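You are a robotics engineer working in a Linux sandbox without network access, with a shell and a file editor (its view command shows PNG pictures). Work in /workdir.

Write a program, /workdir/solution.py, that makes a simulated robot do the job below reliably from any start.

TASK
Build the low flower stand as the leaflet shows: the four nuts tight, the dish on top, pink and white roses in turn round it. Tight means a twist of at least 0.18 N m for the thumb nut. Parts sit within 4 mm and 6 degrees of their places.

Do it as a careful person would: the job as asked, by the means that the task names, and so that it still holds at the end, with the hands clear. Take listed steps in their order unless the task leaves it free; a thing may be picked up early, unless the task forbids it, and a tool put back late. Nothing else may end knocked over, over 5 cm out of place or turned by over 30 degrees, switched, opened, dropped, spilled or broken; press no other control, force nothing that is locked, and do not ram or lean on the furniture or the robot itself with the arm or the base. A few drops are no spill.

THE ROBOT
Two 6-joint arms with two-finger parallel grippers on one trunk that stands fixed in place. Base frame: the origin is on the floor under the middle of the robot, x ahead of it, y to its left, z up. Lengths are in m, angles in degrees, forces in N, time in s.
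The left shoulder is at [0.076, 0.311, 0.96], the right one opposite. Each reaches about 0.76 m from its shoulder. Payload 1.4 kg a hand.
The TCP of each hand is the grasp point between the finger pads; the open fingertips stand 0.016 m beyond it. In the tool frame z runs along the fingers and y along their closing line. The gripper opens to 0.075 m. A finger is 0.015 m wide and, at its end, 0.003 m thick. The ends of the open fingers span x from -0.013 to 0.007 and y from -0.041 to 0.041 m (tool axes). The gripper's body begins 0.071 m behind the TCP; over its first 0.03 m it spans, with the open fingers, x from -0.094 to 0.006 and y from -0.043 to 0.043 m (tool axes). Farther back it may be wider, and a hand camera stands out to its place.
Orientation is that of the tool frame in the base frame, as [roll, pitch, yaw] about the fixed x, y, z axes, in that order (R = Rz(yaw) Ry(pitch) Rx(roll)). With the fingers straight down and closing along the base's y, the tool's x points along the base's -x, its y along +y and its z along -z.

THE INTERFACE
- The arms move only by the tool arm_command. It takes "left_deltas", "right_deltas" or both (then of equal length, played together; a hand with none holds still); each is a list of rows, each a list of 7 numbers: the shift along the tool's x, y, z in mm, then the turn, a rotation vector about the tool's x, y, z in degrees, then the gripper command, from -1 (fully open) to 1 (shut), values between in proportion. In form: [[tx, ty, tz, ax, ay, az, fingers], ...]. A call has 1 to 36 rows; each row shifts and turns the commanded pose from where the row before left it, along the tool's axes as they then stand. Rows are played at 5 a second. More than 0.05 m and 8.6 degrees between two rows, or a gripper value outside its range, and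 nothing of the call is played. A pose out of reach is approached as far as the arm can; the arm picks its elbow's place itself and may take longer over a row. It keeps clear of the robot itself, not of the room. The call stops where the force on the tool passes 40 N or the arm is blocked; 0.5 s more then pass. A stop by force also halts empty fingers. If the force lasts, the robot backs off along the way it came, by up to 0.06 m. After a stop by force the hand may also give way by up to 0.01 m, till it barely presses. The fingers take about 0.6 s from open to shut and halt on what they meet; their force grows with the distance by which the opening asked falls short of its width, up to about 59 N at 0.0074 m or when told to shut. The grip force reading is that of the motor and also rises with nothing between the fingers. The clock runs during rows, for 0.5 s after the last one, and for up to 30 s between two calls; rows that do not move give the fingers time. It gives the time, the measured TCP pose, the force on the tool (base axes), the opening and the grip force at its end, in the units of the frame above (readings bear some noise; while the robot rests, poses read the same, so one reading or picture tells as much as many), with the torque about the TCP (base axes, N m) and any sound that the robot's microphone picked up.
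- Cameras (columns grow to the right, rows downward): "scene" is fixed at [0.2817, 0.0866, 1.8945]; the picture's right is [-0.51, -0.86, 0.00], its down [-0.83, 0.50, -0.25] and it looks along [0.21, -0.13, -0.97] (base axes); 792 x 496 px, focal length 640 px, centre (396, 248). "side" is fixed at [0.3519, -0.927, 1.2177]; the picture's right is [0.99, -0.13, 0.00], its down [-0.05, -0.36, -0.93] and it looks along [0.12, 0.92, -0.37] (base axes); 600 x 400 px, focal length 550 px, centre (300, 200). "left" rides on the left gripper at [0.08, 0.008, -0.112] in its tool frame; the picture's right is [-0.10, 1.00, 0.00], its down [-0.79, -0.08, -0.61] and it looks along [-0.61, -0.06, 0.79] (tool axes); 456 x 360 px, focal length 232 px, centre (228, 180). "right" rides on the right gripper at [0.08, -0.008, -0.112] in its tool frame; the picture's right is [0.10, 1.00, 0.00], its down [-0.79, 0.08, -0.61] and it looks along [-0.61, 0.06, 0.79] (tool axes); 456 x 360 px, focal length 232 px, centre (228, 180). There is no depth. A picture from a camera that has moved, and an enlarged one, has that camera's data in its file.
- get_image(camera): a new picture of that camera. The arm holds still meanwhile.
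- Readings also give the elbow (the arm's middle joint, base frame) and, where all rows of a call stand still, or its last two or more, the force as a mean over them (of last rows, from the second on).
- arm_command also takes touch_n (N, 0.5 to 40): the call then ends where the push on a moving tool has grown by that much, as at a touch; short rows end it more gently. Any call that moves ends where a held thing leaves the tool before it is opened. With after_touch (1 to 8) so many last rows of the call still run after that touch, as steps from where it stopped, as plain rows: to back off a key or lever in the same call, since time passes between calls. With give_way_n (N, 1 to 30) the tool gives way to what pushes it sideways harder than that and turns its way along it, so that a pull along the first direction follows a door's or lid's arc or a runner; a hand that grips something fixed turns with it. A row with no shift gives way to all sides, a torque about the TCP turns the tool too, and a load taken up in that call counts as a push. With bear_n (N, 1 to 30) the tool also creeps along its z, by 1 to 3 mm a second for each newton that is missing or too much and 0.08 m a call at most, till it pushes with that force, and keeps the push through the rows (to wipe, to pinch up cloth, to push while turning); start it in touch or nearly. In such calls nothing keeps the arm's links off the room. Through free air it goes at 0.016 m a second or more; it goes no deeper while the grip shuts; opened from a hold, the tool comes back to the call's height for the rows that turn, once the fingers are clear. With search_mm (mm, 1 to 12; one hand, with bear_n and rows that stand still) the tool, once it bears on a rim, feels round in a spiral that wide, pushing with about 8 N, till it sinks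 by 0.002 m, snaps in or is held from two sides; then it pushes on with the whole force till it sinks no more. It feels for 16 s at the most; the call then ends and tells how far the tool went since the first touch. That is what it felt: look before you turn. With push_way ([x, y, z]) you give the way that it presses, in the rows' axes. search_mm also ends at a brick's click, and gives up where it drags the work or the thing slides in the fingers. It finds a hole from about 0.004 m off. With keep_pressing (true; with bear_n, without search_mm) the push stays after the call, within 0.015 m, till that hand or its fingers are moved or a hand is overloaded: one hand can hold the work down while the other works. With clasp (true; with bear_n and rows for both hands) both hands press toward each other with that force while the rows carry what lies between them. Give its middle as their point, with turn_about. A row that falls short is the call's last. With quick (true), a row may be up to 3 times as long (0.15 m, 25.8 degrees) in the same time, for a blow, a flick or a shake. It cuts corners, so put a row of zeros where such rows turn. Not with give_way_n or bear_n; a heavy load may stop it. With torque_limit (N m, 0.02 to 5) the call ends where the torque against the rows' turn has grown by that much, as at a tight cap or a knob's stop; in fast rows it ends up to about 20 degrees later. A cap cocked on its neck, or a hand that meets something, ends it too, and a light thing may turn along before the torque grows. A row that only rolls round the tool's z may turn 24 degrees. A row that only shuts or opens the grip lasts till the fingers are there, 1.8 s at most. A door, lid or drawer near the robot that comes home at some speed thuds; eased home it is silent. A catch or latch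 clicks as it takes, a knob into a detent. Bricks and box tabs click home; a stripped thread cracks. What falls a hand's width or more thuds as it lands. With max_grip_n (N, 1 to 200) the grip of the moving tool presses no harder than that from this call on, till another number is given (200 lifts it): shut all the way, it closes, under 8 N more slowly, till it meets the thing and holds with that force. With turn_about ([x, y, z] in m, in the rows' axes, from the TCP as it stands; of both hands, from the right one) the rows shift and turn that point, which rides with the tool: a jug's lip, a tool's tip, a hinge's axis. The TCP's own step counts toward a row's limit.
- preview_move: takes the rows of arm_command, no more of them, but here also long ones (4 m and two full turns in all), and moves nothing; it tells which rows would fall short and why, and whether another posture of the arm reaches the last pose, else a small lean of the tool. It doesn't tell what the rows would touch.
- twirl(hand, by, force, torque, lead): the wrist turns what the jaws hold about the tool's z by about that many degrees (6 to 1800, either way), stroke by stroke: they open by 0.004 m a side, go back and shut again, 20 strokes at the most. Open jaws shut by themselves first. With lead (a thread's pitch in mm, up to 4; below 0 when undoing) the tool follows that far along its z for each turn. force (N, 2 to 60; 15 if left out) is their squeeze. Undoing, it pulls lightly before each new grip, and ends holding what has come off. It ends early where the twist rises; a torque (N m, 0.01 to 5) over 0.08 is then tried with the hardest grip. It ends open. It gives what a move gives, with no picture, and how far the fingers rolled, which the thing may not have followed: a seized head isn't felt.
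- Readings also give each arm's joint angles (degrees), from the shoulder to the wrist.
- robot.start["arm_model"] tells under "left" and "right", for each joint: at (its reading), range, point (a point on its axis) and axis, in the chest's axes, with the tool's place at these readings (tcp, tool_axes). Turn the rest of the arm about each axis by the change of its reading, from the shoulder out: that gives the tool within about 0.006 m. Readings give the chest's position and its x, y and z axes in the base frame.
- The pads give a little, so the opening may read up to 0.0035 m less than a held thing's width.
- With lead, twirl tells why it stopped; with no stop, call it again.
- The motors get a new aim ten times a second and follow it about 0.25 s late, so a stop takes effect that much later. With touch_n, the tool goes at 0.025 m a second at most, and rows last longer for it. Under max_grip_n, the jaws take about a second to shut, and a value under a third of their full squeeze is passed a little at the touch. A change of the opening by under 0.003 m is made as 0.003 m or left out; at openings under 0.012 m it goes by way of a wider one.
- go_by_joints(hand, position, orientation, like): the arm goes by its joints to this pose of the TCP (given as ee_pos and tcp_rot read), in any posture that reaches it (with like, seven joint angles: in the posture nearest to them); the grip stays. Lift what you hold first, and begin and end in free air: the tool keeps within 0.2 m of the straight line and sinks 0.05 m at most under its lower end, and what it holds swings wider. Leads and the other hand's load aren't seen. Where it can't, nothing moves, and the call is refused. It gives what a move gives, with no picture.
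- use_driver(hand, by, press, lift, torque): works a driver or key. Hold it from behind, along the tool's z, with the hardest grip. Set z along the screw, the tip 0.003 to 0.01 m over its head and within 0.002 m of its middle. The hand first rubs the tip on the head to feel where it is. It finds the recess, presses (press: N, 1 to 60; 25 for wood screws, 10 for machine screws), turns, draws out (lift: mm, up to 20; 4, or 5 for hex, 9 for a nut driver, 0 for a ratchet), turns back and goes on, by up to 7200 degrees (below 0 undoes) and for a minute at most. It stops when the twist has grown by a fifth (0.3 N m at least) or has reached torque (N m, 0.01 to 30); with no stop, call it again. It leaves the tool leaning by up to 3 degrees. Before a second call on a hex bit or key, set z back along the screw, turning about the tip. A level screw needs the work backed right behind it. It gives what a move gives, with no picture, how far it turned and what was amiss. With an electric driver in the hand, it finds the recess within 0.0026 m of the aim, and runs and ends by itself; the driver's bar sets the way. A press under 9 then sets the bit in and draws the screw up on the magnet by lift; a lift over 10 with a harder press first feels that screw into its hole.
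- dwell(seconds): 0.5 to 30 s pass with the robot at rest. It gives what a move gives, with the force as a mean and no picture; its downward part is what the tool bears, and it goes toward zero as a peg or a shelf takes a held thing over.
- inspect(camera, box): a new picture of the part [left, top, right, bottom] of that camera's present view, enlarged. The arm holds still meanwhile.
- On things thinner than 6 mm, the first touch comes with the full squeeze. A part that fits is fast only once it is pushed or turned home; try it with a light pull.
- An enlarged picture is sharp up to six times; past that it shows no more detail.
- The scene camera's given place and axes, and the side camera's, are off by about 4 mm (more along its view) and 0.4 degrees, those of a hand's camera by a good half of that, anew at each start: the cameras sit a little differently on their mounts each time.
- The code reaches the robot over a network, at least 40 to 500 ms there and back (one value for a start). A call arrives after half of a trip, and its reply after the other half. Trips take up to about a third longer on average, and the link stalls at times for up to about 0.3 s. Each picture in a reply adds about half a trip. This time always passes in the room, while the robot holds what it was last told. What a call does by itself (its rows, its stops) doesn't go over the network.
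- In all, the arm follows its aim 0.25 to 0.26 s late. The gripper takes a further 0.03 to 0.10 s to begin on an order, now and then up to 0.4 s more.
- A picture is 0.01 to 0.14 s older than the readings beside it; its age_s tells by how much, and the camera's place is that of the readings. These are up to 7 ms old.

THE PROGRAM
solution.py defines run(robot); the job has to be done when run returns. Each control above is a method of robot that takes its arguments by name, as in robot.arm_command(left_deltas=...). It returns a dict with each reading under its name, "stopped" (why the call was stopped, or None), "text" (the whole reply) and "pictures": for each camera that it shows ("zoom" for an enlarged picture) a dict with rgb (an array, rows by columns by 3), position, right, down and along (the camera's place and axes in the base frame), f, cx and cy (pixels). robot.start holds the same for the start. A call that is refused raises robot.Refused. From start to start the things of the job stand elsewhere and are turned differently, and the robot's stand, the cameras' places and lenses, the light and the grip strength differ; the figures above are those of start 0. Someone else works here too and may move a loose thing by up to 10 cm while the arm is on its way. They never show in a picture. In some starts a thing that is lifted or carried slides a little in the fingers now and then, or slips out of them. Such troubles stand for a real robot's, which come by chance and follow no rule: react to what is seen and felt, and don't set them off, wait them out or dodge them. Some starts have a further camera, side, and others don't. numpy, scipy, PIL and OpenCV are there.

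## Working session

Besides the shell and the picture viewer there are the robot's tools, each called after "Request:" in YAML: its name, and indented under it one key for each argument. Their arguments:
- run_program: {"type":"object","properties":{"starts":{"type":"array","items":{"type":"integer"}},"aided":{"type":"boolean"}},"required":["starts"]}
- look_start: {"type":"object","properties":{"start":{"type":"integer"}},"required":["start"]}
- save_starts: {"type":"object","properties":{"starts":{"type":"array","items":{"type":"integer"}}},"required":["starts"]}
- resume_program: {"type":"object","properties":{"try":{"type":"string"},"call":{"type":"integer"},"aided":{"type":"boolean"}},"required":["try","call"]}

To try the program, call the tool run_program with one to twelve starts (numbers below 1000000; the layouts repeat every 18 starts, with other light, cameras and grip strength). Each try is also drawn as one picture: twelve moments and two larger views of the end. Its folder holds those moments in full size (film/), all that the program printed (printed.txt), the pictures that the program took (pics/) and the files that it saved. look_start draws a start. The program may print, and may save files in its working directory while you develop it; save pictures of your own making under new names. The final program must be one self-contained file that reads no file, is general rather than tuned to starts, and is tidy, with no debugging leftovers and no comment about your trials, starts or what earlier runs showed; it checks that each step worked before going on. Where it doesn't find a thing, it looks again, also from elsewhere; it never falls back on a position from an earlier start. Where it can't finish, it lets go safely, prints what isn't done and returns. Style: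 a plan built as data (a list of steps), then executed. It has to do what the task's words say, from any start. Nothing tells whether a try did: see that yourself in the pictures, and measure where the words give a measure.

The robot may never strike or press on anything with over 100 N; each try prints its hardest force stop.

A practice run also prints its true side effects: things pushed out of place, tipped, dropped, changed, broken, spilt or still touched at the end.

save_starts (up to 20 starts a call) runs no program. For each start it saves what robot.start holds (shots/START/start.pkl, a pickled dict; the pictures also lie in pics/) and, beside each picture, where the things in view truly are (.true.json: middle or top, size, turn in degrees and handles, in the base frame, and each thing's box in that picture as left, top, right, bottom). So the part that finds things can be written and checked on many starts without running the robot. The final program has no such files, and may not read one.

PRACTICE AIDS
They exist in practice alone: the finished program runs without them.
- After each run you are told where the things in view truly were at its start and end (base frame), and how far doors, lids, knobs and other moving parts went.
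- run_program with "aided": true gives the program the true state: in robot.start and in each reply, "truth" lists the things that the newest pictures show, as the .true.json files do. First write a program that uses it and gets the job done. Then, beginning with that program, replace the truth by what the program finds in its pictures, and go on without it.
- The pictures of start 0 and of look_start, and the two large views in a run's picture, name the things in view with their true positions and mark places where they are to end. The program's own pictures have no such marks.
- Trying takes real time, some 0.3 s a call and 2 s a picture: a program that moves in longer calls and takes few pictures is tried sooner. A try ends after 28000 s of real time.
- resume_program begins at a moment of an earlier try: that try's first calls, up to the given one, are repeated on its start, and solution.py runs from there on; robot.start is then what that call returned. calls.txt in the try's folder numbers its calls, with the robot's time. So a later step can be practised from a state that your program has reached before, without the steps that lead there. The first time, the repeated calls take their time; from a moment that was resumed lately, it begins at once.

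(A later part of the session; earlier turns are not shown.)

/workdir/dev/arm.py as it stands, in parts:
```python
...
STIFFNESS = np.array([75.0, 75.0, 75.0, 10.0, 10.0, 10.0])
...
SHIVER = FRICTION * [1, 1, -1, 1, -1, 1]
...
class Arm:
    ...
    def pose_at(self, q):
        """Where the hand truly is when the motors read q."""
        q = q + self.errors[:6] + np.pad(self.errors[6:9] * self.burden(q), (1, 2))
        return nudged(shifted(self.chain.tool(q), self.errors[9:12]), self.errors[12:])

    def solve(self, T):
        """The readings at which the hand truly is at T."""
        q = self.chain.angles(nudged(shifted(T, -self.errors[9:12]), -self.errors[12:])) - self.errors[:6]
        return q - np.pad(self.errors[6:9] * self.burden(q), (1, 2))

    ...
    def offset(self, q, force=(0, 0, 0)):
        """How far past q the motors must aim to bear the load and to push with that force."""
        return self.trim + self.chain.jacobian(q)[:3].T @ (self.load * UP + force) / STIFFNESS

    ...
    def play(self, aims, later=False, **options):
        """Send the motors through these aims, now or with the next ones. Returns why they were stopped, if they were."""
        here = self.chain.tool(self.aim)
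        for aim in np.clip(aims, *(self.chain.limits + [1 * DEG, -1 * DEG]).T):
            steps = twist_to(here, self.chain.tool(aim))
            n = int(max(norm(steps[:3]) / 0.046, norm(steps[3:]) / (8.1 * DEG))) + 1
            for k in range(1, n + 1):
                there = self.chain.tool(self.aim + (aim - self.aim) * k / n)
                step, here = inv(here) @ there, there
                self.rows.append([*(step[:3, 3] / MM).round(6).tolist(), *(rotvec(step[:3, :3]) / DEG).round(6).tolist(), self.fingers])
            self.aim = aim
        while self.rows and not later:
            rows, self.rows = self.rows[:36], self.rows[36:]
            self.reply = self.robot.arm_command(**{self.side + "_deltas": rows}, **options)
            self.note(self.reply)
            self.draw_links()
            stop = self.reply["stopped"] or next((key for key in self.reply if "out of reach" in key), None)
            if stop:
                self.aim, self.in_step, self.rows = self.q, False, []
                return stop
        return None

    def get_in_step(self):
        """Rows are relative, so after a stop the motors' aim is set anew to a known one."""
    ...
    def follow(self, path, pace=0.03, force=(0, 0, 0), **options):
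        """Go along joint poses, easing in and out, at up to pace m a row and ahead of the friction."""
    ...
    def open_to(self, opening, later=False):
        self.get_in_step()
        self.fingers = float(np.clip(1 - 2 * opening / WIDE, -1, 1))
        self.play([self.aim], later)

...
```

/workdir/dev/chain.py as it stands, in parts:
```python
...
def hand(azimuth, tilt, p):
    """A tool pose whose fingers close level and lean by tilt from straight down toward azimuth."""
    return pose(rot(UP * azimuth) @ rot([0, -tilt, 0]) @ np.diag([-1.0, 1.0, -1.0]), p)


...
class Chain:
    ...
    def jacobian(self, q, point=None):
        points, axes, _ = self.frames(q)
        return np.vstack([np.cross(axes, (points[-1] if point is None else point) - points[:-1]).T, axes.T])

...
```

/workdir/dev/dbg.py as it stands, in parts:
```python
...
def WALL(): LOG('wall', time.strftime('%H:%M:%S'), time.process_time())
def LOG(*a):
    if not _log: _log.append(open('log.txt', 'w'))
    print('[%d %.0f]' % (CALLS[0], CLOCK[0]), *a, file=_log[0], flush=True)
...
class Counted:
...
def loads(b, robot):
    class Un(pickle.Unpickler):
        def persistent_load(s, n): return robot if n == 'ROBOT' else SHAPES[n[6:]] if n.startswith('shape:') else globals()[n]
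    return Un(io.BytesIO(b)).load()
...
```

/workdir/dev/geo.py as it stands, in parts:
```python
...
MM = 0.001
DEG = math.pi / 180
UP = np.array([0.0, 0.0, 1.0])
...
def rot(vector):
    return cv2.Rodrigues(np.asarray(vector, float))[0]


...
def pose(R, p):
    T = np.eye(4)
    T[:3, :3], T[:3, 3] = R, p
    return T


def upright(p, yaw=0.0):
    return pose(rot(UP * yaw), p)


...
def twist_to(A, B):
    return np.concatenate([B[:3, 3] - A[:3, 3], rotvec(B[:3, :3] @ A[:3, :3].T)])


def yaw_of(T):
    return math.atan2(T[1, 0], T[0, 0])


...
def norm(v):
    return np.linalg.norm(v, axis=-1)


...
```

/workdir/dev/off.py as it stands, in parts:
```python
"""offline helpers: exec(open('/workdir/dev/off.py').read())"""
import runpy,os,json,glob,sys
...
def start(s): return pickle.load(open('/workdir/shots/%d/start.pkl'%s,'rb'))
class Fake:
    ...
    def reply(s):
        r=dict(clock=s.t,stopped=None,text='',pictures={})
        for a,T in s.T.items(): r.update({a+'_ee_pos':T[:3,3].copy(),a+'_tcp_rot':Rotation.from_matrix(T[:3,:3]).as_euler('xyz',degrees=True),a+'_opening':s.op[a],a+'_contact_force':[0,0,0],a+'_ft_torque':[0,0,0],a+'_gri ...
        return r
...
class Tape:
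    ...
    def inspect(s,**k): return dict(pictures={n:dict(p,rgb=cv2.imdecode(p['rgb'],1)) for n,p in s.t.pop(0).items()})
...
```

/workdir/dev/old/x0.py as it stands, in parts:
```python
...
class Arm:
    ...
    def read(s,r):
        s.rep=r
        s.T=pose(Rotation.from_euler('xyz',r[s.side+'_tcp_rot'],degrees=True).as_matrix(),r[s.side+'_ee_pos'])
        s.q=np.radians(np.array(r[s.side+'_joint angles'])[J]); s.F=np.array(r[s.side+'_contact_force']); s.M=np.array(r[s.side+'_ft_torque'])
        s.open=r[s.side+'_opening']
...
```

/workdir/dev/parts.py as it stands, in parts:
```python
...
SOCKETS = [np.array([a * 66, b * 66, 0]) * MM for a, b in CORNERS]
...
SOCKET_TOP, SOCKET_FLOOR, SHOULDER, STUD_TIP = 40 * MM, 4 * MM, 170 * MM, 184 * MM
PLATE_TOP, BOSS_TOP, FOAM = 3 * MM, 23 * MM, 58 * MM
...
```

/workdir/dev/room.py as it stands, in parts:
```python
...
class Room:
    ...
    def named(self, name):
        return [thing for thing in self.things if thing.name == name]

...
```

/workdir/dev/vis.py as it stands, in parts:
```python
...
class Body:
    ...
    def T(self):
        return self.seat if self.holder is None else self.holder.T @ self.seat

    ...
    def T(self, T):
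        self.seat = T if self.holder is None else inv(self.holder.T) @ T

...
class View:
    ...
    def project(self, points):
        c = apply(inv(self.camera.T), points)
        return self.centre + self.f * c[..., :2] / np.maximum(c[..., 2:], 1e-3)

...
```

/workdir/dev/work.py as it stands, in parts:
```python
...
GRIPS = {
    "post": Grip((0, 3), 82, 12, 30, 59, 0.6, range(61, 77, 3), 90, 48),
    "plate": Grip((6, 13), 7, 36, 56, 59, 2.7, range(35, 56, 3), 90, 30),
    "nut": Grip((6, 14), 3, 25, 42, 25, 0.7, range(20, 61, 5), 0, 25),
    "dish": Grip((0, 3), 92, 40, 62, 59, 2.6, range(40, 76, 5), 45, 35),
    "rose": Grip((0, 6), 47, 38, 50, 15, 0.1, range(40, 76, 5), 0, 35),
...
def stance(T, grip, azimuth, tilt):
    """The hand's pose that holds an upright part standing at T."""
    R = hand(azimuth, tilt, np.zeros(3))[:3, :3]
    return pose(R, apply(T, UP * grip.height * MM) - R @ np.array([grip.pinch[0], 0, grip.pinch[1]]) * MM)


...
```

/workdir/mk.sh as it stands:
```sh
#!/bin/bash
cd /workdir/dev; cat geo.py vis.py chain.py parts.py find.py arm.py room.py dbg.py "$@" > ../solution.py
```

```bash
cd /workdir; export OMP_NUM_THREADS=1
cat > dev/e7.py <<'E'
def run(robot):
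    robot=Counted(robot);CALLS[0]=237;WALL()
    name,state,tape=pickle.load(open('/workdir/runs/022_start0/lk237.pkl','rb'))
    (room,arms,pts,free),_=loads(state,robot);arm=arms[0];nut=list(free)[0];grip=GRIPS['nut'];base=room.named('base')[0]
    place=base.T@upright(SOCKETS[1]+UP*(SOCKET_FLOOR+SHOULDER+PLATE_TOP))
    Q=lambda az:arm.solve(stance(upright(place[:3,3]+UP*MM),grip,az*DEG,35*DEG))
    def truth():
        try:
            lens=room.lenses[arms[1].camera];u=lens.project(nut.p)
            r=robot.inspect(camera='right',box=[int(u[0]-38),int(u[1]-30),int(u[0]+38),int(u[1]+30)])
            t=r.get('truth');t=t if isinstance(t,list) else next(iter(t.values()))
            return [(x['centre'],x['yaw']) for x in t if 'nut' in x['name']]
        except Exception as e: return repr(e)
    def twist():
        return np.linalg.solve(arm.chain.jacobian(arm.q,nut.p).T,STIFFNESS*(arm.aim-arm.q))
    arm.open_to(.038);LOG('open');arm.follow([Q(a) for a in np.linspace(-90,20,12)],.055,quick=True);LOG('back',twist_to(arm.pose_at(Q(20)),arm.hand.T)/U)
    arm.fingers=1.;arm.play([arm.aim],max_grip_n=200);LOG('shut',arm.opening,arm.reply['left_gripper_force'],truth())
    az=20
    for i in range(40):
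        step=8 if abs(twist()[5])<.13 else 4 if abs(twist()[5])<.25 else 3
        if az-step<-95:
            arm.open_to(.038);arm.follow([Q(a) for a in np.linspace(az,20,12)]);arm.fingers=1.;arm.play([arm.aim]);az=20
        qs=[Q(a) for a in np.linspace(az,az-step,4)[1:]];az-=step
        stop=arm.play([q+arm.offset(q) for q in qs]);a=twist()[5];b=arm.wrench[5]
        q=qs[-1];stop=stop or arm.play([q+arm.offset(q)+(-1)**k*s*SHIVER for k,s in enumerate((1,.8,.6,.4,.2,0))])
        LOG('turn',az,round(yaw_of(arm.hand.T@pose(rot([0,0,-math.pi/2]),0))/DEG,1),np.array([a,b]),twist(),round(arm.wrench[5],2),twist_to(arm.pose_at(q),arm.hand.T)[:3]/MM,truth() if i%2 else '')
        if stop: arm.get_in_step()
        if 'heard' in arm.reply: break
    WALL()
E
python3 - <<'E'
s=open('dev/arm.py').read()
s=s.replace("n = int(max(norm(steps[:3]) / 0.046, norm(steps[3:]) / (8.1 * DEG))) + 1","n = int(max(norm(steps[:3]) / 0.046, norm(steps[3:]) / (8.1 * DEG)) / (3 if options.get(\"quick\") else 1)) + 1")
open('dev/arm.py','w').write(s)
E
./mk.sh work.py e7.py; cat > /tmp/t.py <<'E'
exec(open('/workdir/dev/off.py').read())
f=Fake(start(0))
f.arm_command=lambda **k:f.reply()
run(f)
E
python3 /tmp/t.py; head -6 /tmp/log.txt | cut -c1-150; tail -n 3 runs/022*/calls.txt
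```

```text
[237 0] wall 06:38:06 0.439075496
[238 0] open
[239 0] back [-220.53  407.81   37.47   -3.98   33.18  -17.15]
[241 0] shut 0.075 0 AttributeError("'Fake' object has no attribute 'inspect'")
[243 0] turn 17 -88.4 [-140.43    0.  ] [ 434.73 -132.53  108.67   67.57  130.81 -140.43] 0 [-220.48  407.66   37.48] 
[246 0] turn 14 -88.4 [-134.53    0.  ] [ 421.08 -138.07   98.76   65.4   124.8  -134.53] 0 [-220.43  407.5    37.48] AttributeError("'Fake' object ha
251 761.9 s arm_command
252 762.1 s inspect
253 762.5 s inspect
```

```bash
cd /workdir; ls; ls runs | tail -8; wc -l dev/*.py
```

```text
dev
mk.sh
mont.py
pics
runs
shots
solution.py
start0
020_start14
020_start16
020_start9
021_start0
021_start14
021_start16
021_start9
022_start0
  189 dev/arm.py
   79 dev/chain.py
   89 dev/dbg.py
   58 dev/dims.py
   13 dev/e1.py
   40 dev/e2.py
   31 dev/e3.py
   33 dev/e4.py
    9 dev/e5.py
   44 dev/e6.py
   29 dev/e7.py
   75 dev/find.py
   86 dev/geo.py
   57 dev/off.py
   93 dev/parts.py
  274 dev/room.py
  334 dev/vis.py
  233 dev/work.py
 1766 total
```

```bash
cd /workdir; cat dev/arm.py dev/e7.py
```

```text
# ---------------------------------------------------------------- an arm

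STIFFNESS = np.array([75.0, 75.0, 75.0, 10.0, 10.0, 10.0])
FRICTION = np.array([0.25, 0.8, 0.6, 0.65, 0.35, 0.45]) * DEG
SHIVER = FRICTION * [1, 1, -1, 1, -1, 1]
LINK_WEIGHTS = [14.0, 10.0, 4.5, 4.0, 6.0]
WIDE = 75 * MM
WANDER = doubt(1.0, 0.15)


class Trouble(Exception):
    """A step did not work."""


class Arm:
    """Moves one arm, and learns from pictures how far its hand lies from where the motors put it."""

    def __init__(self, robot, side):
        self.robot, self.side, self.sign = robot, side, 1 if side == "left" else -1
        self.chain = Chain(robot.start["arm_model"][side], np.array(robot.start["chest position"]))
        # joint offsets, sag of three joints for each N m, shift of the shoulder, wander of the hand
        self.errors = np.zeros(18)
        self.doubt = block_diag(np.diag(np.array([0.7, 1, 1, 2.5, 2, 2.5, 0.08, 0.15, 0.4]) * DEG) ** 2,
                                np.eye(3) * (7 * MM) ** 2, WANDER)
        self.hand = Body(side + " hand", None, np.eye(4), margin=1 * MM)
        self.links = Body(side + " arm", None, np.eye(4), margin=8 * MM)
        self.held, self.load, self.trim, self.q, self.fingers = None, 0.0, np.zeros(6), None, -1.0
        self.note(robot.start)
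        mount = inv(self.reading) @ camera_pose(robot.start["pictures"][side])
        self.camera = Body(side, None, self.hand.T @ mount, self.hand)
        self.rest = hand(self.sign * 50 * DEG, 70 * DEG, (0.27, self.sign * 0.54, 1.1))
        self.aim, self.in_step, self.rows = self.q, False, []
        self.draw_links()

    def note(self, reply):
        """Take in the readings of a reply."""
        self.reading = pose(Rotation.from_euler("xyz", reply[self.side + "_tcp_rot"], degrees=True).as_matrix(),
                            reply[self.side + "_ee_pos"])
        q = self.chain.angles(self.reading)
        keep = np.ones(18)
        keep[12:] = 0.97 * math.exp(-norm(q - self.q) / 0.3) if self.q is not None else 0
        self.errors *= keep
        self.doubt *= np.outer(keep, keep)
        self.doubt[12:, 12:] += (1 - keep[-1] ** 2) * WANDER
        self.q, self.opening = q, reply[self.side + "_opening"]
        self.wrench = np.concatenate([reply[self.side + "_contact_force"], reply[self.side + "_ft_torque"]])
        self.hand.shape, self.hand.T = gripper_shape(round(self.opening / MM)), self.pose_at(q)

    def balls(self, q):
        """Middles and radii of balls that cover the links and the camera, in the base frame."""
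        (_, shoulder, elbow, pitch, wrist, _, tcp), axes, R = self.chain.frames(q + self.errors[:6])
        eye, strut = self.camera.seat[:3, 3] - 12 * MM * self.camera.seat[:3, 2], np.array([-0.02, 0, -0.121])
        rows = [(shoulder + s * (elbow - shoulder), 0.05) for s in (0.2, 0.4, 0.6, 0.8, 1)]
        rows += [(elbow + s * (pitch - elbow), 0.05) for s in (0.2, 0.4, 0.6, 0.8, 1)]
        rows += [(wrist, 0.04), (wrist + 0.06 * axes[4], 0.045), (wrist + 0.045 * R[:, 2], 0.04), (tcp + R @ eye, 0.016)]
        rows += [(tcp + R @ (strut + s * (eye - strut)), 0.008) for s in np.linspace(0, 0.85, 7)]
        return np.array([p for p, _ in rows]) + self.errors[9:12], np.array([r for _, r in rows])

    def draw_links(self):
        self.links.shape = Shape()
        for middle, radius in zip(*self.balls(self.q)):
            self.links.shape.ball(middle, radius)

    def burden(self, q):
        """The torques that gravity puts on the shoulder, elbow and wrist."""
        points, axes, _ = self.chain.frames(q)
        middles = np.vstack([(points[1:4] + points[2:5]) / 2, points[4], (points[5] + points[6]) / 2, points[6]])
        weights = np.array(LINK_WEIGHTS + [self.load])
        return np.array([weights[j - 1:] @ (middles[j - 1:] - points[j]) @ np.cross(axes[j], UP) for j in (1, 2, 3)])

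    def pose_at(self, q):
        """Where the hand truly is when the motors read q."""
        q = q + self.errors[:6] + np.pad(self.errors[6:9] * self.burden(q), (1, 2))
        return nudged(shifted(self.chain.tool(q), self.errors[9:12]), self.errors[12:])

    def solve(self, T):
        """The readings at which the hand truly is at T."""
        q = self.chain.angles(nudged(shifted(T, -self.errors[9:12]), -self.errors[12:])) - self.errors[:6]
        return q - np.pad(self.errors[6:9] * self.burden(q), (1, 2))

    def sway(self):
        """How the hand's pose changes with the errors."""
        J = self.chain.jacobian(self.q + self.errors[:6])
        return np.hstack([J, J[:, 1:4] * self.burden(self.q), np.eye(6)[:, :3], np.eye(6)])

    def hand_doubt(self):
        return self.sway() @ self.doubt @ self.sway().T

    def learn(self):
        """Take over the pose and the doubt that a fit has given the hand."""
        before = self.hand_doubt()
        gain = self.doubt @ self.sway().T @ np.linalg.inv(before)
        self.errors += gain @ twist_to(self.pose_at(self.q), self.hand.T)
        self.doubt -= gain @ (before - self.hand.doubt) @ gain.T
        self.doubt[12:, 12:] += doubt(0.3, 0.06)
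        self.hand.T = self.pose_at(self.q)
        self.draw_links()

    def offset(self, q, force=(0, 0, 0)):
        """How far past q the motors must aim to bear the load and to push with that force."""
        return self.trim + self.chain.jacobian(q)[:3].T @ (self.load * UP + force) / STIFFNESS

    def bear(self, steps, point, dither=1.0, **options):
        """Go through (hand pose, force) steps, pushing at a point of the tool frame and shivering against the friction."""
        aims = []
        for i, (T, force) in enumerate(steps):
            q = self.solve(T)
            J = self.chain.jacobian(q, apply(self.chain.tool(q), point))
            aims.append(q + self.offset(q) + 1.1 * J[:3].T @ force / STIFFNESS + (-1) ** i * dither * SHIVER)
        return self.play(aims, **options)

    def play(self, aims, later=False, **options):
        """Send the motors through these aims, now or with the next ones. Returns why they were stopped, if they were."""
        here = self.chain.tool(self.aim)
        for aim in np.clip(aims, *(self.chain.limits + [1 * DEG, -1 * DEG]).T):
            steps = twist_to(here, self.chain.tool(aim))
            n = int(max(norm(steps[:3]) / 0.046, norm(steps[3:]) / (8.1 * DEG)) / (3 if options.get("quick") else 1)) + 1
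            for k in range(1, n + 1):
                there = self.chain.tool(self.aim + (aim - self.aim) * k / n)
                step, here = inv(here) @ there, there
                self.rows.append([*(step[:3, 3] / MM).round(6).tolist(), *(rotvec(step[:3, :3]) / DEG).round(6).tolist(), self.fingers])
            self.aim = aim
        while self.rows and not later:
            rows, self.rows = self.rows[:36], self.rows[36:]
            self.reply = self.robot.arm_command(**{self.side + "_deltas": rows}, **options)
            self.note(self.reply)
            self.draw_links()
            stop = self.reply["stopped"] or next((key for key in self.reply if "out of reach" in key), None)
            if stop:
                self.aim, self.in_step, self.rows = self.q, False, []
                return stop
        return None

    def get_in_step(self):
        """Rows are relative, so after a stop the motors' aim is set anew to a known one."""
        if not self.in_step:
            aim = self.q + self.offset(self.q)
            T = self.chain.tool(aim)
            self.note(self.robot.go_by_joints(hand=self.side, position=T[:3, 3].tolist(), orientation=Rotation.from_matrix(
                T[:3, :3]).as_euler("xyz", degrees=True).tolist()))
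            self.aim, self.in_step = aim, True

    def follow(self, path, pace=0.03, force=(0, 0, 0), **options):
        """Go along joint poses, easing in and out, at up to pace m a row and ahead of the friction."""
        path = np.array(path)
        tools = [self.chain.tool(q) for q in path]
        steps = np.array([twist_to(a, b) for a, b in zip(tools, tools[1:])])
        lengths = np.cumsum(np.concatenate([[0], np.hypot(norm(steps[:, :3]), 0.25 * norm(steps[:, 3:])) + 1e-9]))
        n = int(1.25 * lengths[-1] / pace) + 2
        s = np.linspace(0, 1, n + 1)
        s = (s - 0.09 * np.sin(2 * math.pi * s)) * lengths[-1]
        qs = np.column_stack([np.interp(s, lengths, path[:, j]) for j in range(6)])
        ahead = FRICTION * np.tanh(np.diff(qs, axis=0) * min(n, 6) / (0.25 * DEG))
        return self.play([q + self.offset(q, force) + lead for q, lead in zip(qs[1:], ahead)], **options)

    def line(self, start, end):
        steps = twist_to(start, end)
        n = int(norm(steps[:3]) / 0.01 + norm(steps[3:]) / 0.05) + 2
        return [self.solve(nudged(start, s * steps)) for s in np.linspace(0, 1, n)]

    def glide(self, T, pace=0.008, **options):
        return self.follow(self.line(self.hand.T, T), pace, **options)

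    def shiver(self, q, force=(0, 0, 0), size=1.6, rows=12):
        """Come to rest at q by a dying shiver, which leaves no joint stuck far from its aim."""
        aim = q + self.offset(q, force)
        return self.play([aim + (-1) ** i * a * SHIVER for i, a in enumerate(np.linspace(size, 0.3, rows))] + [aim])

    def settle(self, T, within=1.0 * MM, tries=4, centre=np.eye(4)):
        """Bring the hand to T in free air."""
        q = self.solve(T)
        for _ in range(tries):
            miss = twist_to(self.hand.T @ centre, T @ centre)
            LOG('   settle', miss / U)
            if math.hypot(norm(miss[:2]), 0.5 * miss[2]) < within and norm(miss[3:]) < 0.7 * DEG:
                break
            self.shiver(q)
            self.trim = np.clip(self.trim + 0.5 * (q - self.q), -2 * FRICTION, 2 * FRICTION)

    def open_to(self, opening, later=False):
        self.get_in_step()
        self.fingers = float(np.clip(1 - 2 * opening / WIDE, -1, 1))
        self.play([self.aim], later)

    def shut(self, force, later=False):
        self.fingers = 1.0
        self.play([self.aim] * 3, later, max_grip_n=force)
def run(robot):
    robot=Counted(robot);CALLS[0]=237;WALL()
    name,state,tape=pickle.load(open('/workdir/runs/022_start0/lk237.pkl','rb'))
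    (room,arms,pts,free),_=loads(state,robot);arm=arms[0];nut=list(free)[0];grip=GRIPS['nut'];base=room.named('base')[0]
    place=base.T@upright(SOCKETS[1]+UP*(SOCKET_FLOOR+SHOULDER+PLATE_TOP))
    Q=lambda az:arm.solve(stance(upright(place[:3,3]+UP*MM),grip,az*DEG,35*DEG))
    def truth():
        try:
            lens=room.lenses[arms[1].camera];u=lens.project(nut.p)
            r=robot.inspect(camera='right',box=[int(u[0]-38),int(u[1]-30),int(u[0]+38),int(u[1]+30)])
            t=r.get('truth');t=t if isinstance(t,list) else next(iter(t.values()))
            return [(x['centre'],x['yaw']) for x in t if 'nut' in x['name']]
        except Exception as e: return repr(e)
    def twist():
        return np.linalg.solve(arm.chain.jacobian(arm.q,nut.p).T,STIFFNESS*(arm.aim-arm.q))
    arm.open_to(.038);LOG('open');arm.follow([Q(a) for a in np.linspace(-90,20,12)],.055,quick=True);LOG('back',twist_to(arm.pose_at(Q(20)),arm.hand.T)/U)
    arm.fingers=1.;arm.play([arm.aim],max_grip_n=200);LOG('shut',arm.opening,arm.reply['left_gripper_force'],truth())
    az=20
    for i in range(40):
        step=8 if abs(twist()[5])<.13 else 4 if abs(twist()[5])<.25 else 3
        if az-step<-95:
            arm.open_to(.038);arm.follow([Q(a) for a in np.linspace(az,20,12)]);arm.fingers=1.;arm.play([arm.aim]);az=20
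        qs=[Q(a) for a in np.linspace(az,az-step,4)[1:]];az-=step
        stop=arm.play([q+arm.offset(q) for q in qs]);a=twist()[5];b=arm.wrench[5]
        q=qs[-1];stop=stop or arm.play([q+arm.offset(q)+(-1)**k*s*SHIVER for k,s in enumerate((1,.8,.6,.4,.2,0))])
        LOG('turn',az,round(yaw_of(arm.hand.T@pose(rot([0,0,-math.pi/2]),0))/DEG,1),np.array([a,b]),twist(),round(arm.wrench[5],2),twist_to(arm.pose_at(q),arm.hand.T)[:3]/MM,truth() if i%2 else '')
        if stop: arm.get_in_step()
        if 'heard' in arm.reply: break
    WALL()
```

Request:
resume_program:
  try: "022_start0"
  call: 237
  aided: true

```text
start 0: the program ran to its end; ended at 842 s after 107 calls; force stops 0; side effects: frame nut is still touched; picture: runs/023_start0/film.png
truly, at the start (base frame, m): gilt post middle [0.706, 0.147, 0.84], turned -105.0 degrees; gilt post middle [0.654, 0.161, 0.84], turned -105.0 degrees; gilt post middle [0.601, 0.175, 0.84], turned -105.0 degrees; gilt post middle [0.549, 0.188, 0.84], turned -105.0 degrees; gilt top plate middle [0.651, 0.359, 0.751], turned -97.0 degrees; flower dish middle [0.657, -0.215, 0.792], turned -105.0 degrees; pink silk rose middle [0.425, -0.165, 0.776], turned -79.0 degrees; white silk rose middle [0.367, -0.176, 0.776], turned -79.0 degrees; pink silk rose middle [0.437, -0.223, 0.776], turned -79.0 degrees; white silk rose middle [0.378, -0.235, 0.776], turned -79.0 degrees; pink silk rose middle [0.449, -0.282, 0.776], turned -79.0 degrees; white silk rose middle [0.39, -0.294, 0.776], turned -79.0 degrees; pink silk rose middle [0.461, -0.341, 0.776], turned -79.0 degrees; white silk rose middle [0.402, -0.353, 0.776], turned -79.0 degrees; thumb nut middle [0.398, 0.273, 0.751], turned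 -77.0 degrees; thumb nut middle [0.508, 0.386, 0.751], turned -116.0 degrees
truly, at the end (base frame, m): gilt post middle [0.474, 0.066, 0.836], turned -93.0 degrees; gilt post middle [0.473, -0.066, 0.836], turned -90.0 degrees; gilt post middle [0.606, 0.065, 0.836], turned -90.0 degrees; gilt post middle [0.605, -0.067, 0.836], turned -90.0 degrees; gilt top plate middle [0.537, 0.0, 0.926], turned 179.0 degrees; flower dish middle [0.657, -0.215, 0.792], turned -105.0 degrees; pink silk rose middle [0.425, -0.165, 0.776], turned -79.0 degrees; white silk rose middle [0.367, -0.176, 0.776], turned -79.0 degrees; pink silk rose middle [0.437, -0.223, 0.776], turned -79.0 degrees; white silk rose middle [0.378, -0.235, 0.776], turned -79.0 degrees; pink silk rose middle [0.449, -0.282, 0.776], turned -79.0 degrees; white silk rose middle [0.39, -0.294, 0.776], turned -79.0 degrees; pink silk rose middle [0.461, -0.341, 0.776], turned -79.0 degrees; white silk rose middle [0.402, -0.353, 0.776], turned -79.0 degrees; thumb nut middle [0.398, 0.273, 0.751], turned -77.0 degrees; thumb nut middle [0.508, 0.386, 0.751], turned -116.0 degrees
```

```bash
cd /workdir; cat dev/work.py dev/e5.py dev/e6.py
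```

```text
# ---------------------------------------------------------------- taking and placing

# Where on the fingers (tool x, z) the part's axis lies and how high on the part (mm), its width there and
# the opening to come with (mm), the squeeze and the part's weight (N), the tilts that may be used (degrees),
# the angle after which the part looks the same (degrees) and how far it is lifted free (mm).
Grip = collections.namedtuple("Grip", "pinch height width opening squeeze weight tilts period lift")
GRIPS = {
    "post": Grip((0, 3), 82, 12, 30, 59, 0.6, range(61, 77, 3), 90, 48),
    "plate": Grip((6, 13), 7, 36, 56, 59, 2.7, range(35, 56, 3), 90, 30),
    "nut": Grip((6, 14), 3, 25, 42, 25, 0.7, range(20, 61, 5), 0, 25),
    "dish": Grip((0, 3), 92, 40, 62, 59, 2.6, range(40, 76, 5), 45, 35),
    "rose": Grip((0, 6), 47, 38, 50, 15, 0.1, range(40, 76, 5), 0, 35),
}


def stance(T, grip, azimuth, tilt):
    """The hand's pose that holds an upright part standing at T."""
    R = hand(azimuth, tilt, np.zeros(3))[:3, :3]
    return pose(R, apply(T, UP * grip.height * MM) - R @ np.array([grip.pinch[0], 0, grip.pinch[1]]) * MM)


def backed(T, distance):
    return shifted(T, -distance * T[:3, 2])


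def around(p, radius, low, high):
    return p + np.array([(a * radius, b * radius, z) for a, b in CORNERS for z in (low, high)])


def squared(place, T, period):
    """The place, turned by whole periods (degrees) to lie nearest to T."""
    turn = yaw_of(T) - yaw_of(place)
    return place @ upright((0, 0, 0), turn - wrap(turn, period * DEG))


class Work:
    def __init__(self, robot):
        self.room = Room(robot)

    def ease(self, arm, part, T, H, opening):
        """How easily the hand gets to H, where it holds the part standing at T, and away: 0 or less if not at all."""
        grip, room = GRIPS[part.name], self.room
        lifted = shifted(H, UP * grip.lift * MM)
        if min(arm.chain.leeway(arm.chain.angles(X)) for X in (H, lifted)) < 0:
            return -1.0
        qs = [arm.solve(X) for X in (H, backed(H, 0.02), backed(H, 0.05), lifted)]
        leeway = min(arm.chain.leeway(q) for q in qs)
        if leeway < 2 * DEG:
            return -1.0
        ignore = [part, room.other(arm).hand, room.other(arm).links]
        gap = room.clearance(arm, qs, opening * MM, ignore, slack=grip.height < 10).min()
        return min(gap / (10 * MM), leeway / (12 * DEG), 1.0) + 0.1 * gap / 0.03 + 0.1 * leeway

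    def choose(self, arm, part, goal, place_tilts=None):
        """The easiest way to take a part and to hold it at its goal: the ease, and the hand's pose at both."""
        grip = GRIPS[part.name]
        turn = yaw_of(goal) - yaw_of(part.T)
        azimuths = (yaw_of(part.T) + np.arange(4) * math.pi / 2) if part.name == "post" else np.arange(-120, 121, 7.5) * DEG
        best = (-1.0, None, None)
        for tilt in np.array(place_tilts or grip.tilts) * DEG:
            @functools.lru_cache(maxsize=None)
            def placing(degrees):
                H = stance(goal, grip, degrees * DEG, tilt)
                return self.ease(arm, part, goal, H, grip.width + 10), H

            takes = [(self.ease(arm, part, part.T, stance(part.T, grip, a, tilt), grip.opening), a) for a in azimuths]
            for taking, azimuth in sorted(takes, reverse=True):
                if taking <= max(best[0], 0):
                    break
                ends = azimuth + turn + np.arange(0, 360, grip.period) * DEG if grip.period else azimuths
                ease, H = max((placing(round(wrap(end) / DEG, 3)) for end in ends), key=lambda option: option[0])
                if min(ease, taking) > best[0]:
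                    best = (min(ease, taking), stance(part.T, grip, azimuth, tilt), H)
        return best

    def fetch(self, parts, goal):
        """Take the handiest of these parts with the handier arm. Returns the arm and the part's pose at the goal."""
        options = []
        for arm, part in sorted(itertools.product(self.room.arms, parts), key=lambda pair: norm(pair[0].chain.origin - pair[1].p)):
            options.append((*self.choose(arm, part, goal), arm, part))
            if options[-1][0] > 0.9:
                break
        ease, H, there, arm, part = max(options, key=lambda option: option[0])
        LOG('fetch', part.name, arm.side, ease, part.p)
        if ease <= 0:
            raise Trouble(f"no arm can bring a {part.name} to its place")
        end = there @ inv(H) @ part.T
        self.take(arm, part, H)
        return arm, end

    def take(self, arm, part, H):
        """Grip a part with the hand at H and lift it free."""
        room, grip = self.room, GRIPS[part.name]
        hold = inv(part.T) @ H
        arm.open_to(grip.opening * MM)
        room.travel(arm, backed(H, 0.05))
        free = {part: doubt(1.0, 1.0, 0.01, 0.5) if part.holder else doubt(2, 1, 0.01, 0.01)}
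        for distance in (0.015, 0):
            seen, found = tally(room.look([arm], around(part.p, 0.06, 0, 0.1), free), body=part)
            if found < max(10, 0.4 * seen):
                raise Trouble(f"the {part.name} is not where it was")
            arm.glide(backed(part.T @ hold, distance))
        arm.settle(part.T @ hold, 1.5 * MM)
        LOG('settle miss', twist_to(arm.hand.T, part.T @ hold) / U, arm.trim / DEG)
        arm.shut(grip.squeeze)
        LOG('shut', arm.opening, arm.reply[arm.side + '_gripper_force'], twist_to(arm.hand.T, part.T @ hold) / U)
        part.T = shifted(part.T, -arm.hand.T[:3, 1] * (apply(inv(arm.hand.T), apply(part.T, UP * grip.height * MM))[1]))
        part.ride(arm.hand)
        arm.held, arm.load = part, grip.weight
        self.check_grip(arm)
        arm.glide(shifted(arm.hand.T, UP * grip.lift * MM), 0.006)
        self.check_grip(arm)

    def check_grip(self, arm):
        if abs(arm.opening - (GRIPS[arm.held.name].width - 1) * MM) > 4 * MM:
            raise Trouble(f"the {arm.held.name} is not in the fingers")

    def sight(self, arm, points, unsure=1.0):
        """Measure the held part against the things round these points, from both hands."""
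        self.check_grip(arm)
        counts = self.room.look([arm, self.room.other(arm)], points, {arm.held: doubt(1.2 * unsure, unsure)})
        seen, found = tally(counts, body=arm.held)
        return found > max(12, 0.5 * seen)

    def carry(self, arm, T, points):
        """Bring the held part to T, with the other hand's camera on these points, and see how it lies in the fingers."""
        self.room.travel(arm, T @ inv(arm.held.seat))
        self.check_grip(arm)
        self.room.watch(arm, points)
        if not self.sight(arm, points, 2):
            raise Trouble(f"the {arm.held.name} is not seen in the fingers")

    def hover(self, arm, T, points, within):
        """Bring the held part to T, in free air, by what both hands' cameras show."""
        part = arm.held
        arm.glide(T @ inv(part.seat), 0.005)
        for _ in range(4):
            arm.settle(T @ inv(part.seat), within, 3, part.seat)
            self.sight(arm, points)
            miss = twist_to(part.T, T)
            LOG('hover', miss / U, arm.trim / DEG)
            if norm(miss[:2]) < 1.3 * within and abs(miss[2]) < 3 * MM and norm(miss[3:]) < 1 * DEG:
                break

    def press(self, arm, steps, point=(0, 0, 0)):
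        """Go through (part pose, force) steps, pushing at a point of the held part."""
        seat = arm.held.seat
        if arm.bear([(T @ inv(seat), force) for T, force in steps], apply(seat, point)):
            raise Trouble(f"the {arm.held.name} met something")

    def sink(self, arm, goal, force):
        """Let the held part down to its goal, press it home, and ease off."""
        part = arm.held
        heights = np.linspace(part.p[2] - goal[2, 3], 0, int(abs(part.p[2] - goal[2, 3]) / (3 * MM)) + 2)
        self.press(arm, [(shifted(goal, UP * z), -1.0 * UP) for z in heights] + [(goal, -force * s * UP) for s in (0.6, 1, 1, 1, 1)])
        LOG('sunk', twist_to(goal, part.T) / U)
        arm.load = 0.0
        self.press(arm, [(shifted(goal, UP * (part.p[2] - goal[2, 3])), -force * s * UP) for s in (0.6, 0.3, 0.1, 0.1, 0.1)])

    def sits(self, part, goal):
        miss = twist_to(goal, part.T)
        LOG('sits', part.name, miss / U)
        return norm(miss[:2]) < 2.5 * MM and abs(miss[2]) < 1.8 * MM and norm(miss[3:5]) < 2.5 * DEG

    def raise_to(self, arm, T):
        arm.load = GRIPS[arm.held.name].weight
        arm.glide(shifted(arm.hand.T, UP * (T[2, 3] - arm.held.p[2])), 0.005)

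    def let_go(self, arm, holder):
        part, grip = arm.held, GRIPS[arm.held.name]
        part.ride(holder)
        arm.held, arm.load = None, 0.0
        arm.open_to((grip.width + 10) * MM)
        arm.glide(backed(arm.hand.T, 0.05))

    def fit_post(self, socket):
        """Set a post's lowest corner into the socket, push it into the socket's corner, and stand it up there."""
        room, base = self.room, self.room.named("base")[0]
        place = base.T @ upright(socket + UP * SOCKET_FLOOR)
        arm, end = self.fetch([post for post in room.named("post") if post.holder is not base], place)
        post, goal = arm.held, squared(place, end, 90)
        mouth = shifted(goal, UP * (SOCKET_TOP - SOCKET_FLOOR))
        points = around(mouth[:3, 3], 0.02, -0.02, 0.06)
        self.carry(arm, shifted(mouth, UP * 0.015), points)

        def leaning(corner, inside, lean, height):
            R = rot(np.cross(UP, unit(corner)) * lean * DEG)
            return pose(R @ mouth[:3, :3], mouth[:3, 3] + (corner * (6 - inside) + UP * height - R @ corner * 6) * MM)

        corners = sorted((mouth[:3, :3] @ (a, b, 0) for a, b in CORNERS), key=lambda way: way @ arm.hand.T[:3, 2])
        for corner in [way for way in corners if self.fits(arm, leaning(way, 3, 10, 2))][:2] * 2:
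            self.hover(arm, leaning(corner, 3, 10, 3), points, 1.5 * MM)
            self.press(arm, [(leaning(corner, 3, 10, -1), -1.5 * s * UP) for s in (0.3, 0.6, 1, 1, 1)]
                       + [(leaning(corner, 3 - 3 * s, 10, -2), 1.3 * s * corner - 1.5 * UP) for s in (0.2, 0.4, 0.6, 0.8, 1, 1, 1, 1)]
                       + [(leaning(corner, 0, 10 - 10 * s, -3), (1.3 - 0.5 * s) * corner - (1.5 + s) * UP) for s in np.linspace(0.1, 1, 10)]
                       + [(leaning(corner, 0, 0, -5), s * corner - 2.5 * UP) for s in (0.55, 0.3, 0, 0, 0)])
            miss = twist_to(mouth, post.T)
            LOG('entered', miss / U)
            if miss[2] < -5 * MM and norm(miss[:2]) < 4.5 * MM:
                self.sink(arm, goal, 4)
                if self.sight(arm, points) and self.sits(post, goal):
                    self.let_go(arm, base)
                    post.T = goal
                    return
            self.raise_to(arm, shifted(mouth, UP * 0.012))
        raise Trouble("the post does not go into its socket")

    def fits(self, arm, T):
        """Whether the arm can hold its part at T."""
        q = arm.solve(T @ inv(arm.held.seat))
        return arm.chain.leeway(q) > 2 * DEG and self.room.clearance(arm, [q], arm.opening, load=False)[0] > 2 * MM

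    def lay(self, arm, goal, holder, height, points, within):
        """Let the held part down from that height onto its goal."""
        part = arm.held
        self.carry(arm, shifted(goal, UP * (height + 0.015)), points)
        for _ in range(4):
            self.hover(arm, shifted(goal, UP * (height + 3 * MM)), points, within)
            self.sink(arm, goal, 3)
            if self.sight(arm, points) and self.sits(part, goal):
                self.let_go(arm, holder)
                part.T = goal
                return
            self.raise_to(arm, shifted(goal, UP * (height + 0.012)))
        raise Trouble(f"the {part.name} does not go onto its place")

    def lay_plate(self):
        base = self.room.named("base")[0]
        place = base.T @ upright(UP * (SOCKET_FLOOR + SHOULDER))
        arm, end = self.fetch(self.room.named("plate"), place)
        self.lay(arm, squared(place, end, 90), base, STUD_TIP - SHOULDER, around(place[:3, 3], 0.085, -0.04, 0.03), 1.0 * MM)
def run(robot):
    robot=Counted(robot);WALL()
    w=begin(robot);room=w.room;L,R=room.arms;base=room.named('base')[0]
    for s in sorted(SOCKETS,key=lambda s:-norm(apply(base.T,s)-L.chain.origin)):
        checkpoint(w)
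        w.fit_post(s)
    checkpoint(w)
    w.lay_plate()
    checkpoint(w);WALL()
def sweeps(w,arm,place):
    grip,room=GRIPS['nut'],w.room;other=room.other(arm);out=[]
    az=np.arange(-150,151,5)
    for tilt in grip.tilts:
        ok=np.zeros(len(az),bool)
        qs={i:[arm.solve(stance(shifted(place,UP*z),grip,a*DEG,tilt*DEG)) for z in (0,.008)] for i,a in enumerate(az)}
        qs={i:q for i,q in qs.items() if min(map(arm.chain.leeway,q))>5*DEG}
        if qs: ok[list(qs)]=room.clearance(arm,[q[0] for q in qs.values()],.04,[other.hand,other.links],False,.012,True)>6*MM
        for good,run in itertools.groupby(zip(az,ok),lambda x:x[1]):
            run=[a for a,_ in run]
            if good: out.append((int(run[-1]-run[0]),tilt,int(run[-1]),int(run[0])))
    return sorted(out,reverse=True)
def nut_trial(w,arm,k,tilt,hi,lo,strokes,squeeze=14):
    room=w.room;grip=GRIPS['nut'];base=room.named('base')[0]
    place=base.T@upright(SOCKETS[k]+UP*(SOCKET_FLOOR+SHOULDER+PLATE_TOP))
    best=max(((w.ease(arm,n,n.T,stance(n.T,grip,a*DEG,tilt*DEG),grip.opening),i,a) for i,n in enumerate(room.named('nut')) if not n.holder for a in range(-120,121,10)))
    LOG('best',best);nut=room.named('nut')[best[1]]
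    w.take(arm,nut,stance(nut.T,grip,best[2]*DEG,tilt*DEG))
    goal=upright(place[:3,3],yaw_of(nut.T)+(hi-best[2])*DEG)
    pts=around(place[:3,3],.025,-.02,.03)
    w.carry(arm,shifted(goal,UP*.026),pts)
    w.hover(arm,shifted(goal,UP*.014),pts,1*MM)
    checkpoint(w)
    w.press(arm,[(shifted(goal,UP*z*MM),-1*UP) for z in (12,10,8,7)]+[(shifted(goal,UP*7*MM),-2*UP)]*6)
    LOG('set',twist_to(goal,nut.T)/U);w.sight(arm,pts);LOG('seen',twist_to(goal,nut.T)/U)
    arm.load=0
    def path(a,b): return [arm.solve(stance(upright((*place[:2,3],z)),grip,x*DEG,tilt*DEG)) for x in np.linspace(a,b,12)]
    z=nut.p[2]
    for i in range(strokes):
        if i:
            arm.open_to(.038,True);arm.follow(path(lo,hi),later=True);arm.shut(squeeze,True)
        p=path(hi,lo);stop=arm.follow(p,force=-(1.5 if i<4 else .5)*UP,max_grip_n=squeeze)
        LOG('stroke',i,twist_to(arm.pose_at(p[-1]),arm.hand.T)/U,(arm.aim-arm.q)/DEG,arm.wrench,arm.opening)
        if stop: arm.get_in_step()
        if i==0: nut.ride(base);arm.held=None
        if i%3==0:
            nut.T=upright((*place[:2,3],z))
            c=room.look([arm,room.other(arm)],pts,{nut:doubt(.5,1,2)});z=nut.p[2];LOG('height',twist_to(place,nut.T)[:5]/U[:5],tally(c,body=nut))
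    arm.open_to(.038);arm.glide(shifted(arm.hand.T,UP*.04))
    c=room.look([arm,room.other(arm)],pts,{nut:doubt(.5,1,2)});LOG('height',twist_to(place,nut.T)[:5]/U[:5],tally(c,body=nut))
def run(robot):
    robot=Counted(robot);w=restore(robot,'021_start0',163);room=w.room;L,R=room.arms;WALL()
    for a in room.arms:a.rows=[]
    nut_trial(w,L,1,35,20,-90,24);WALL()
```

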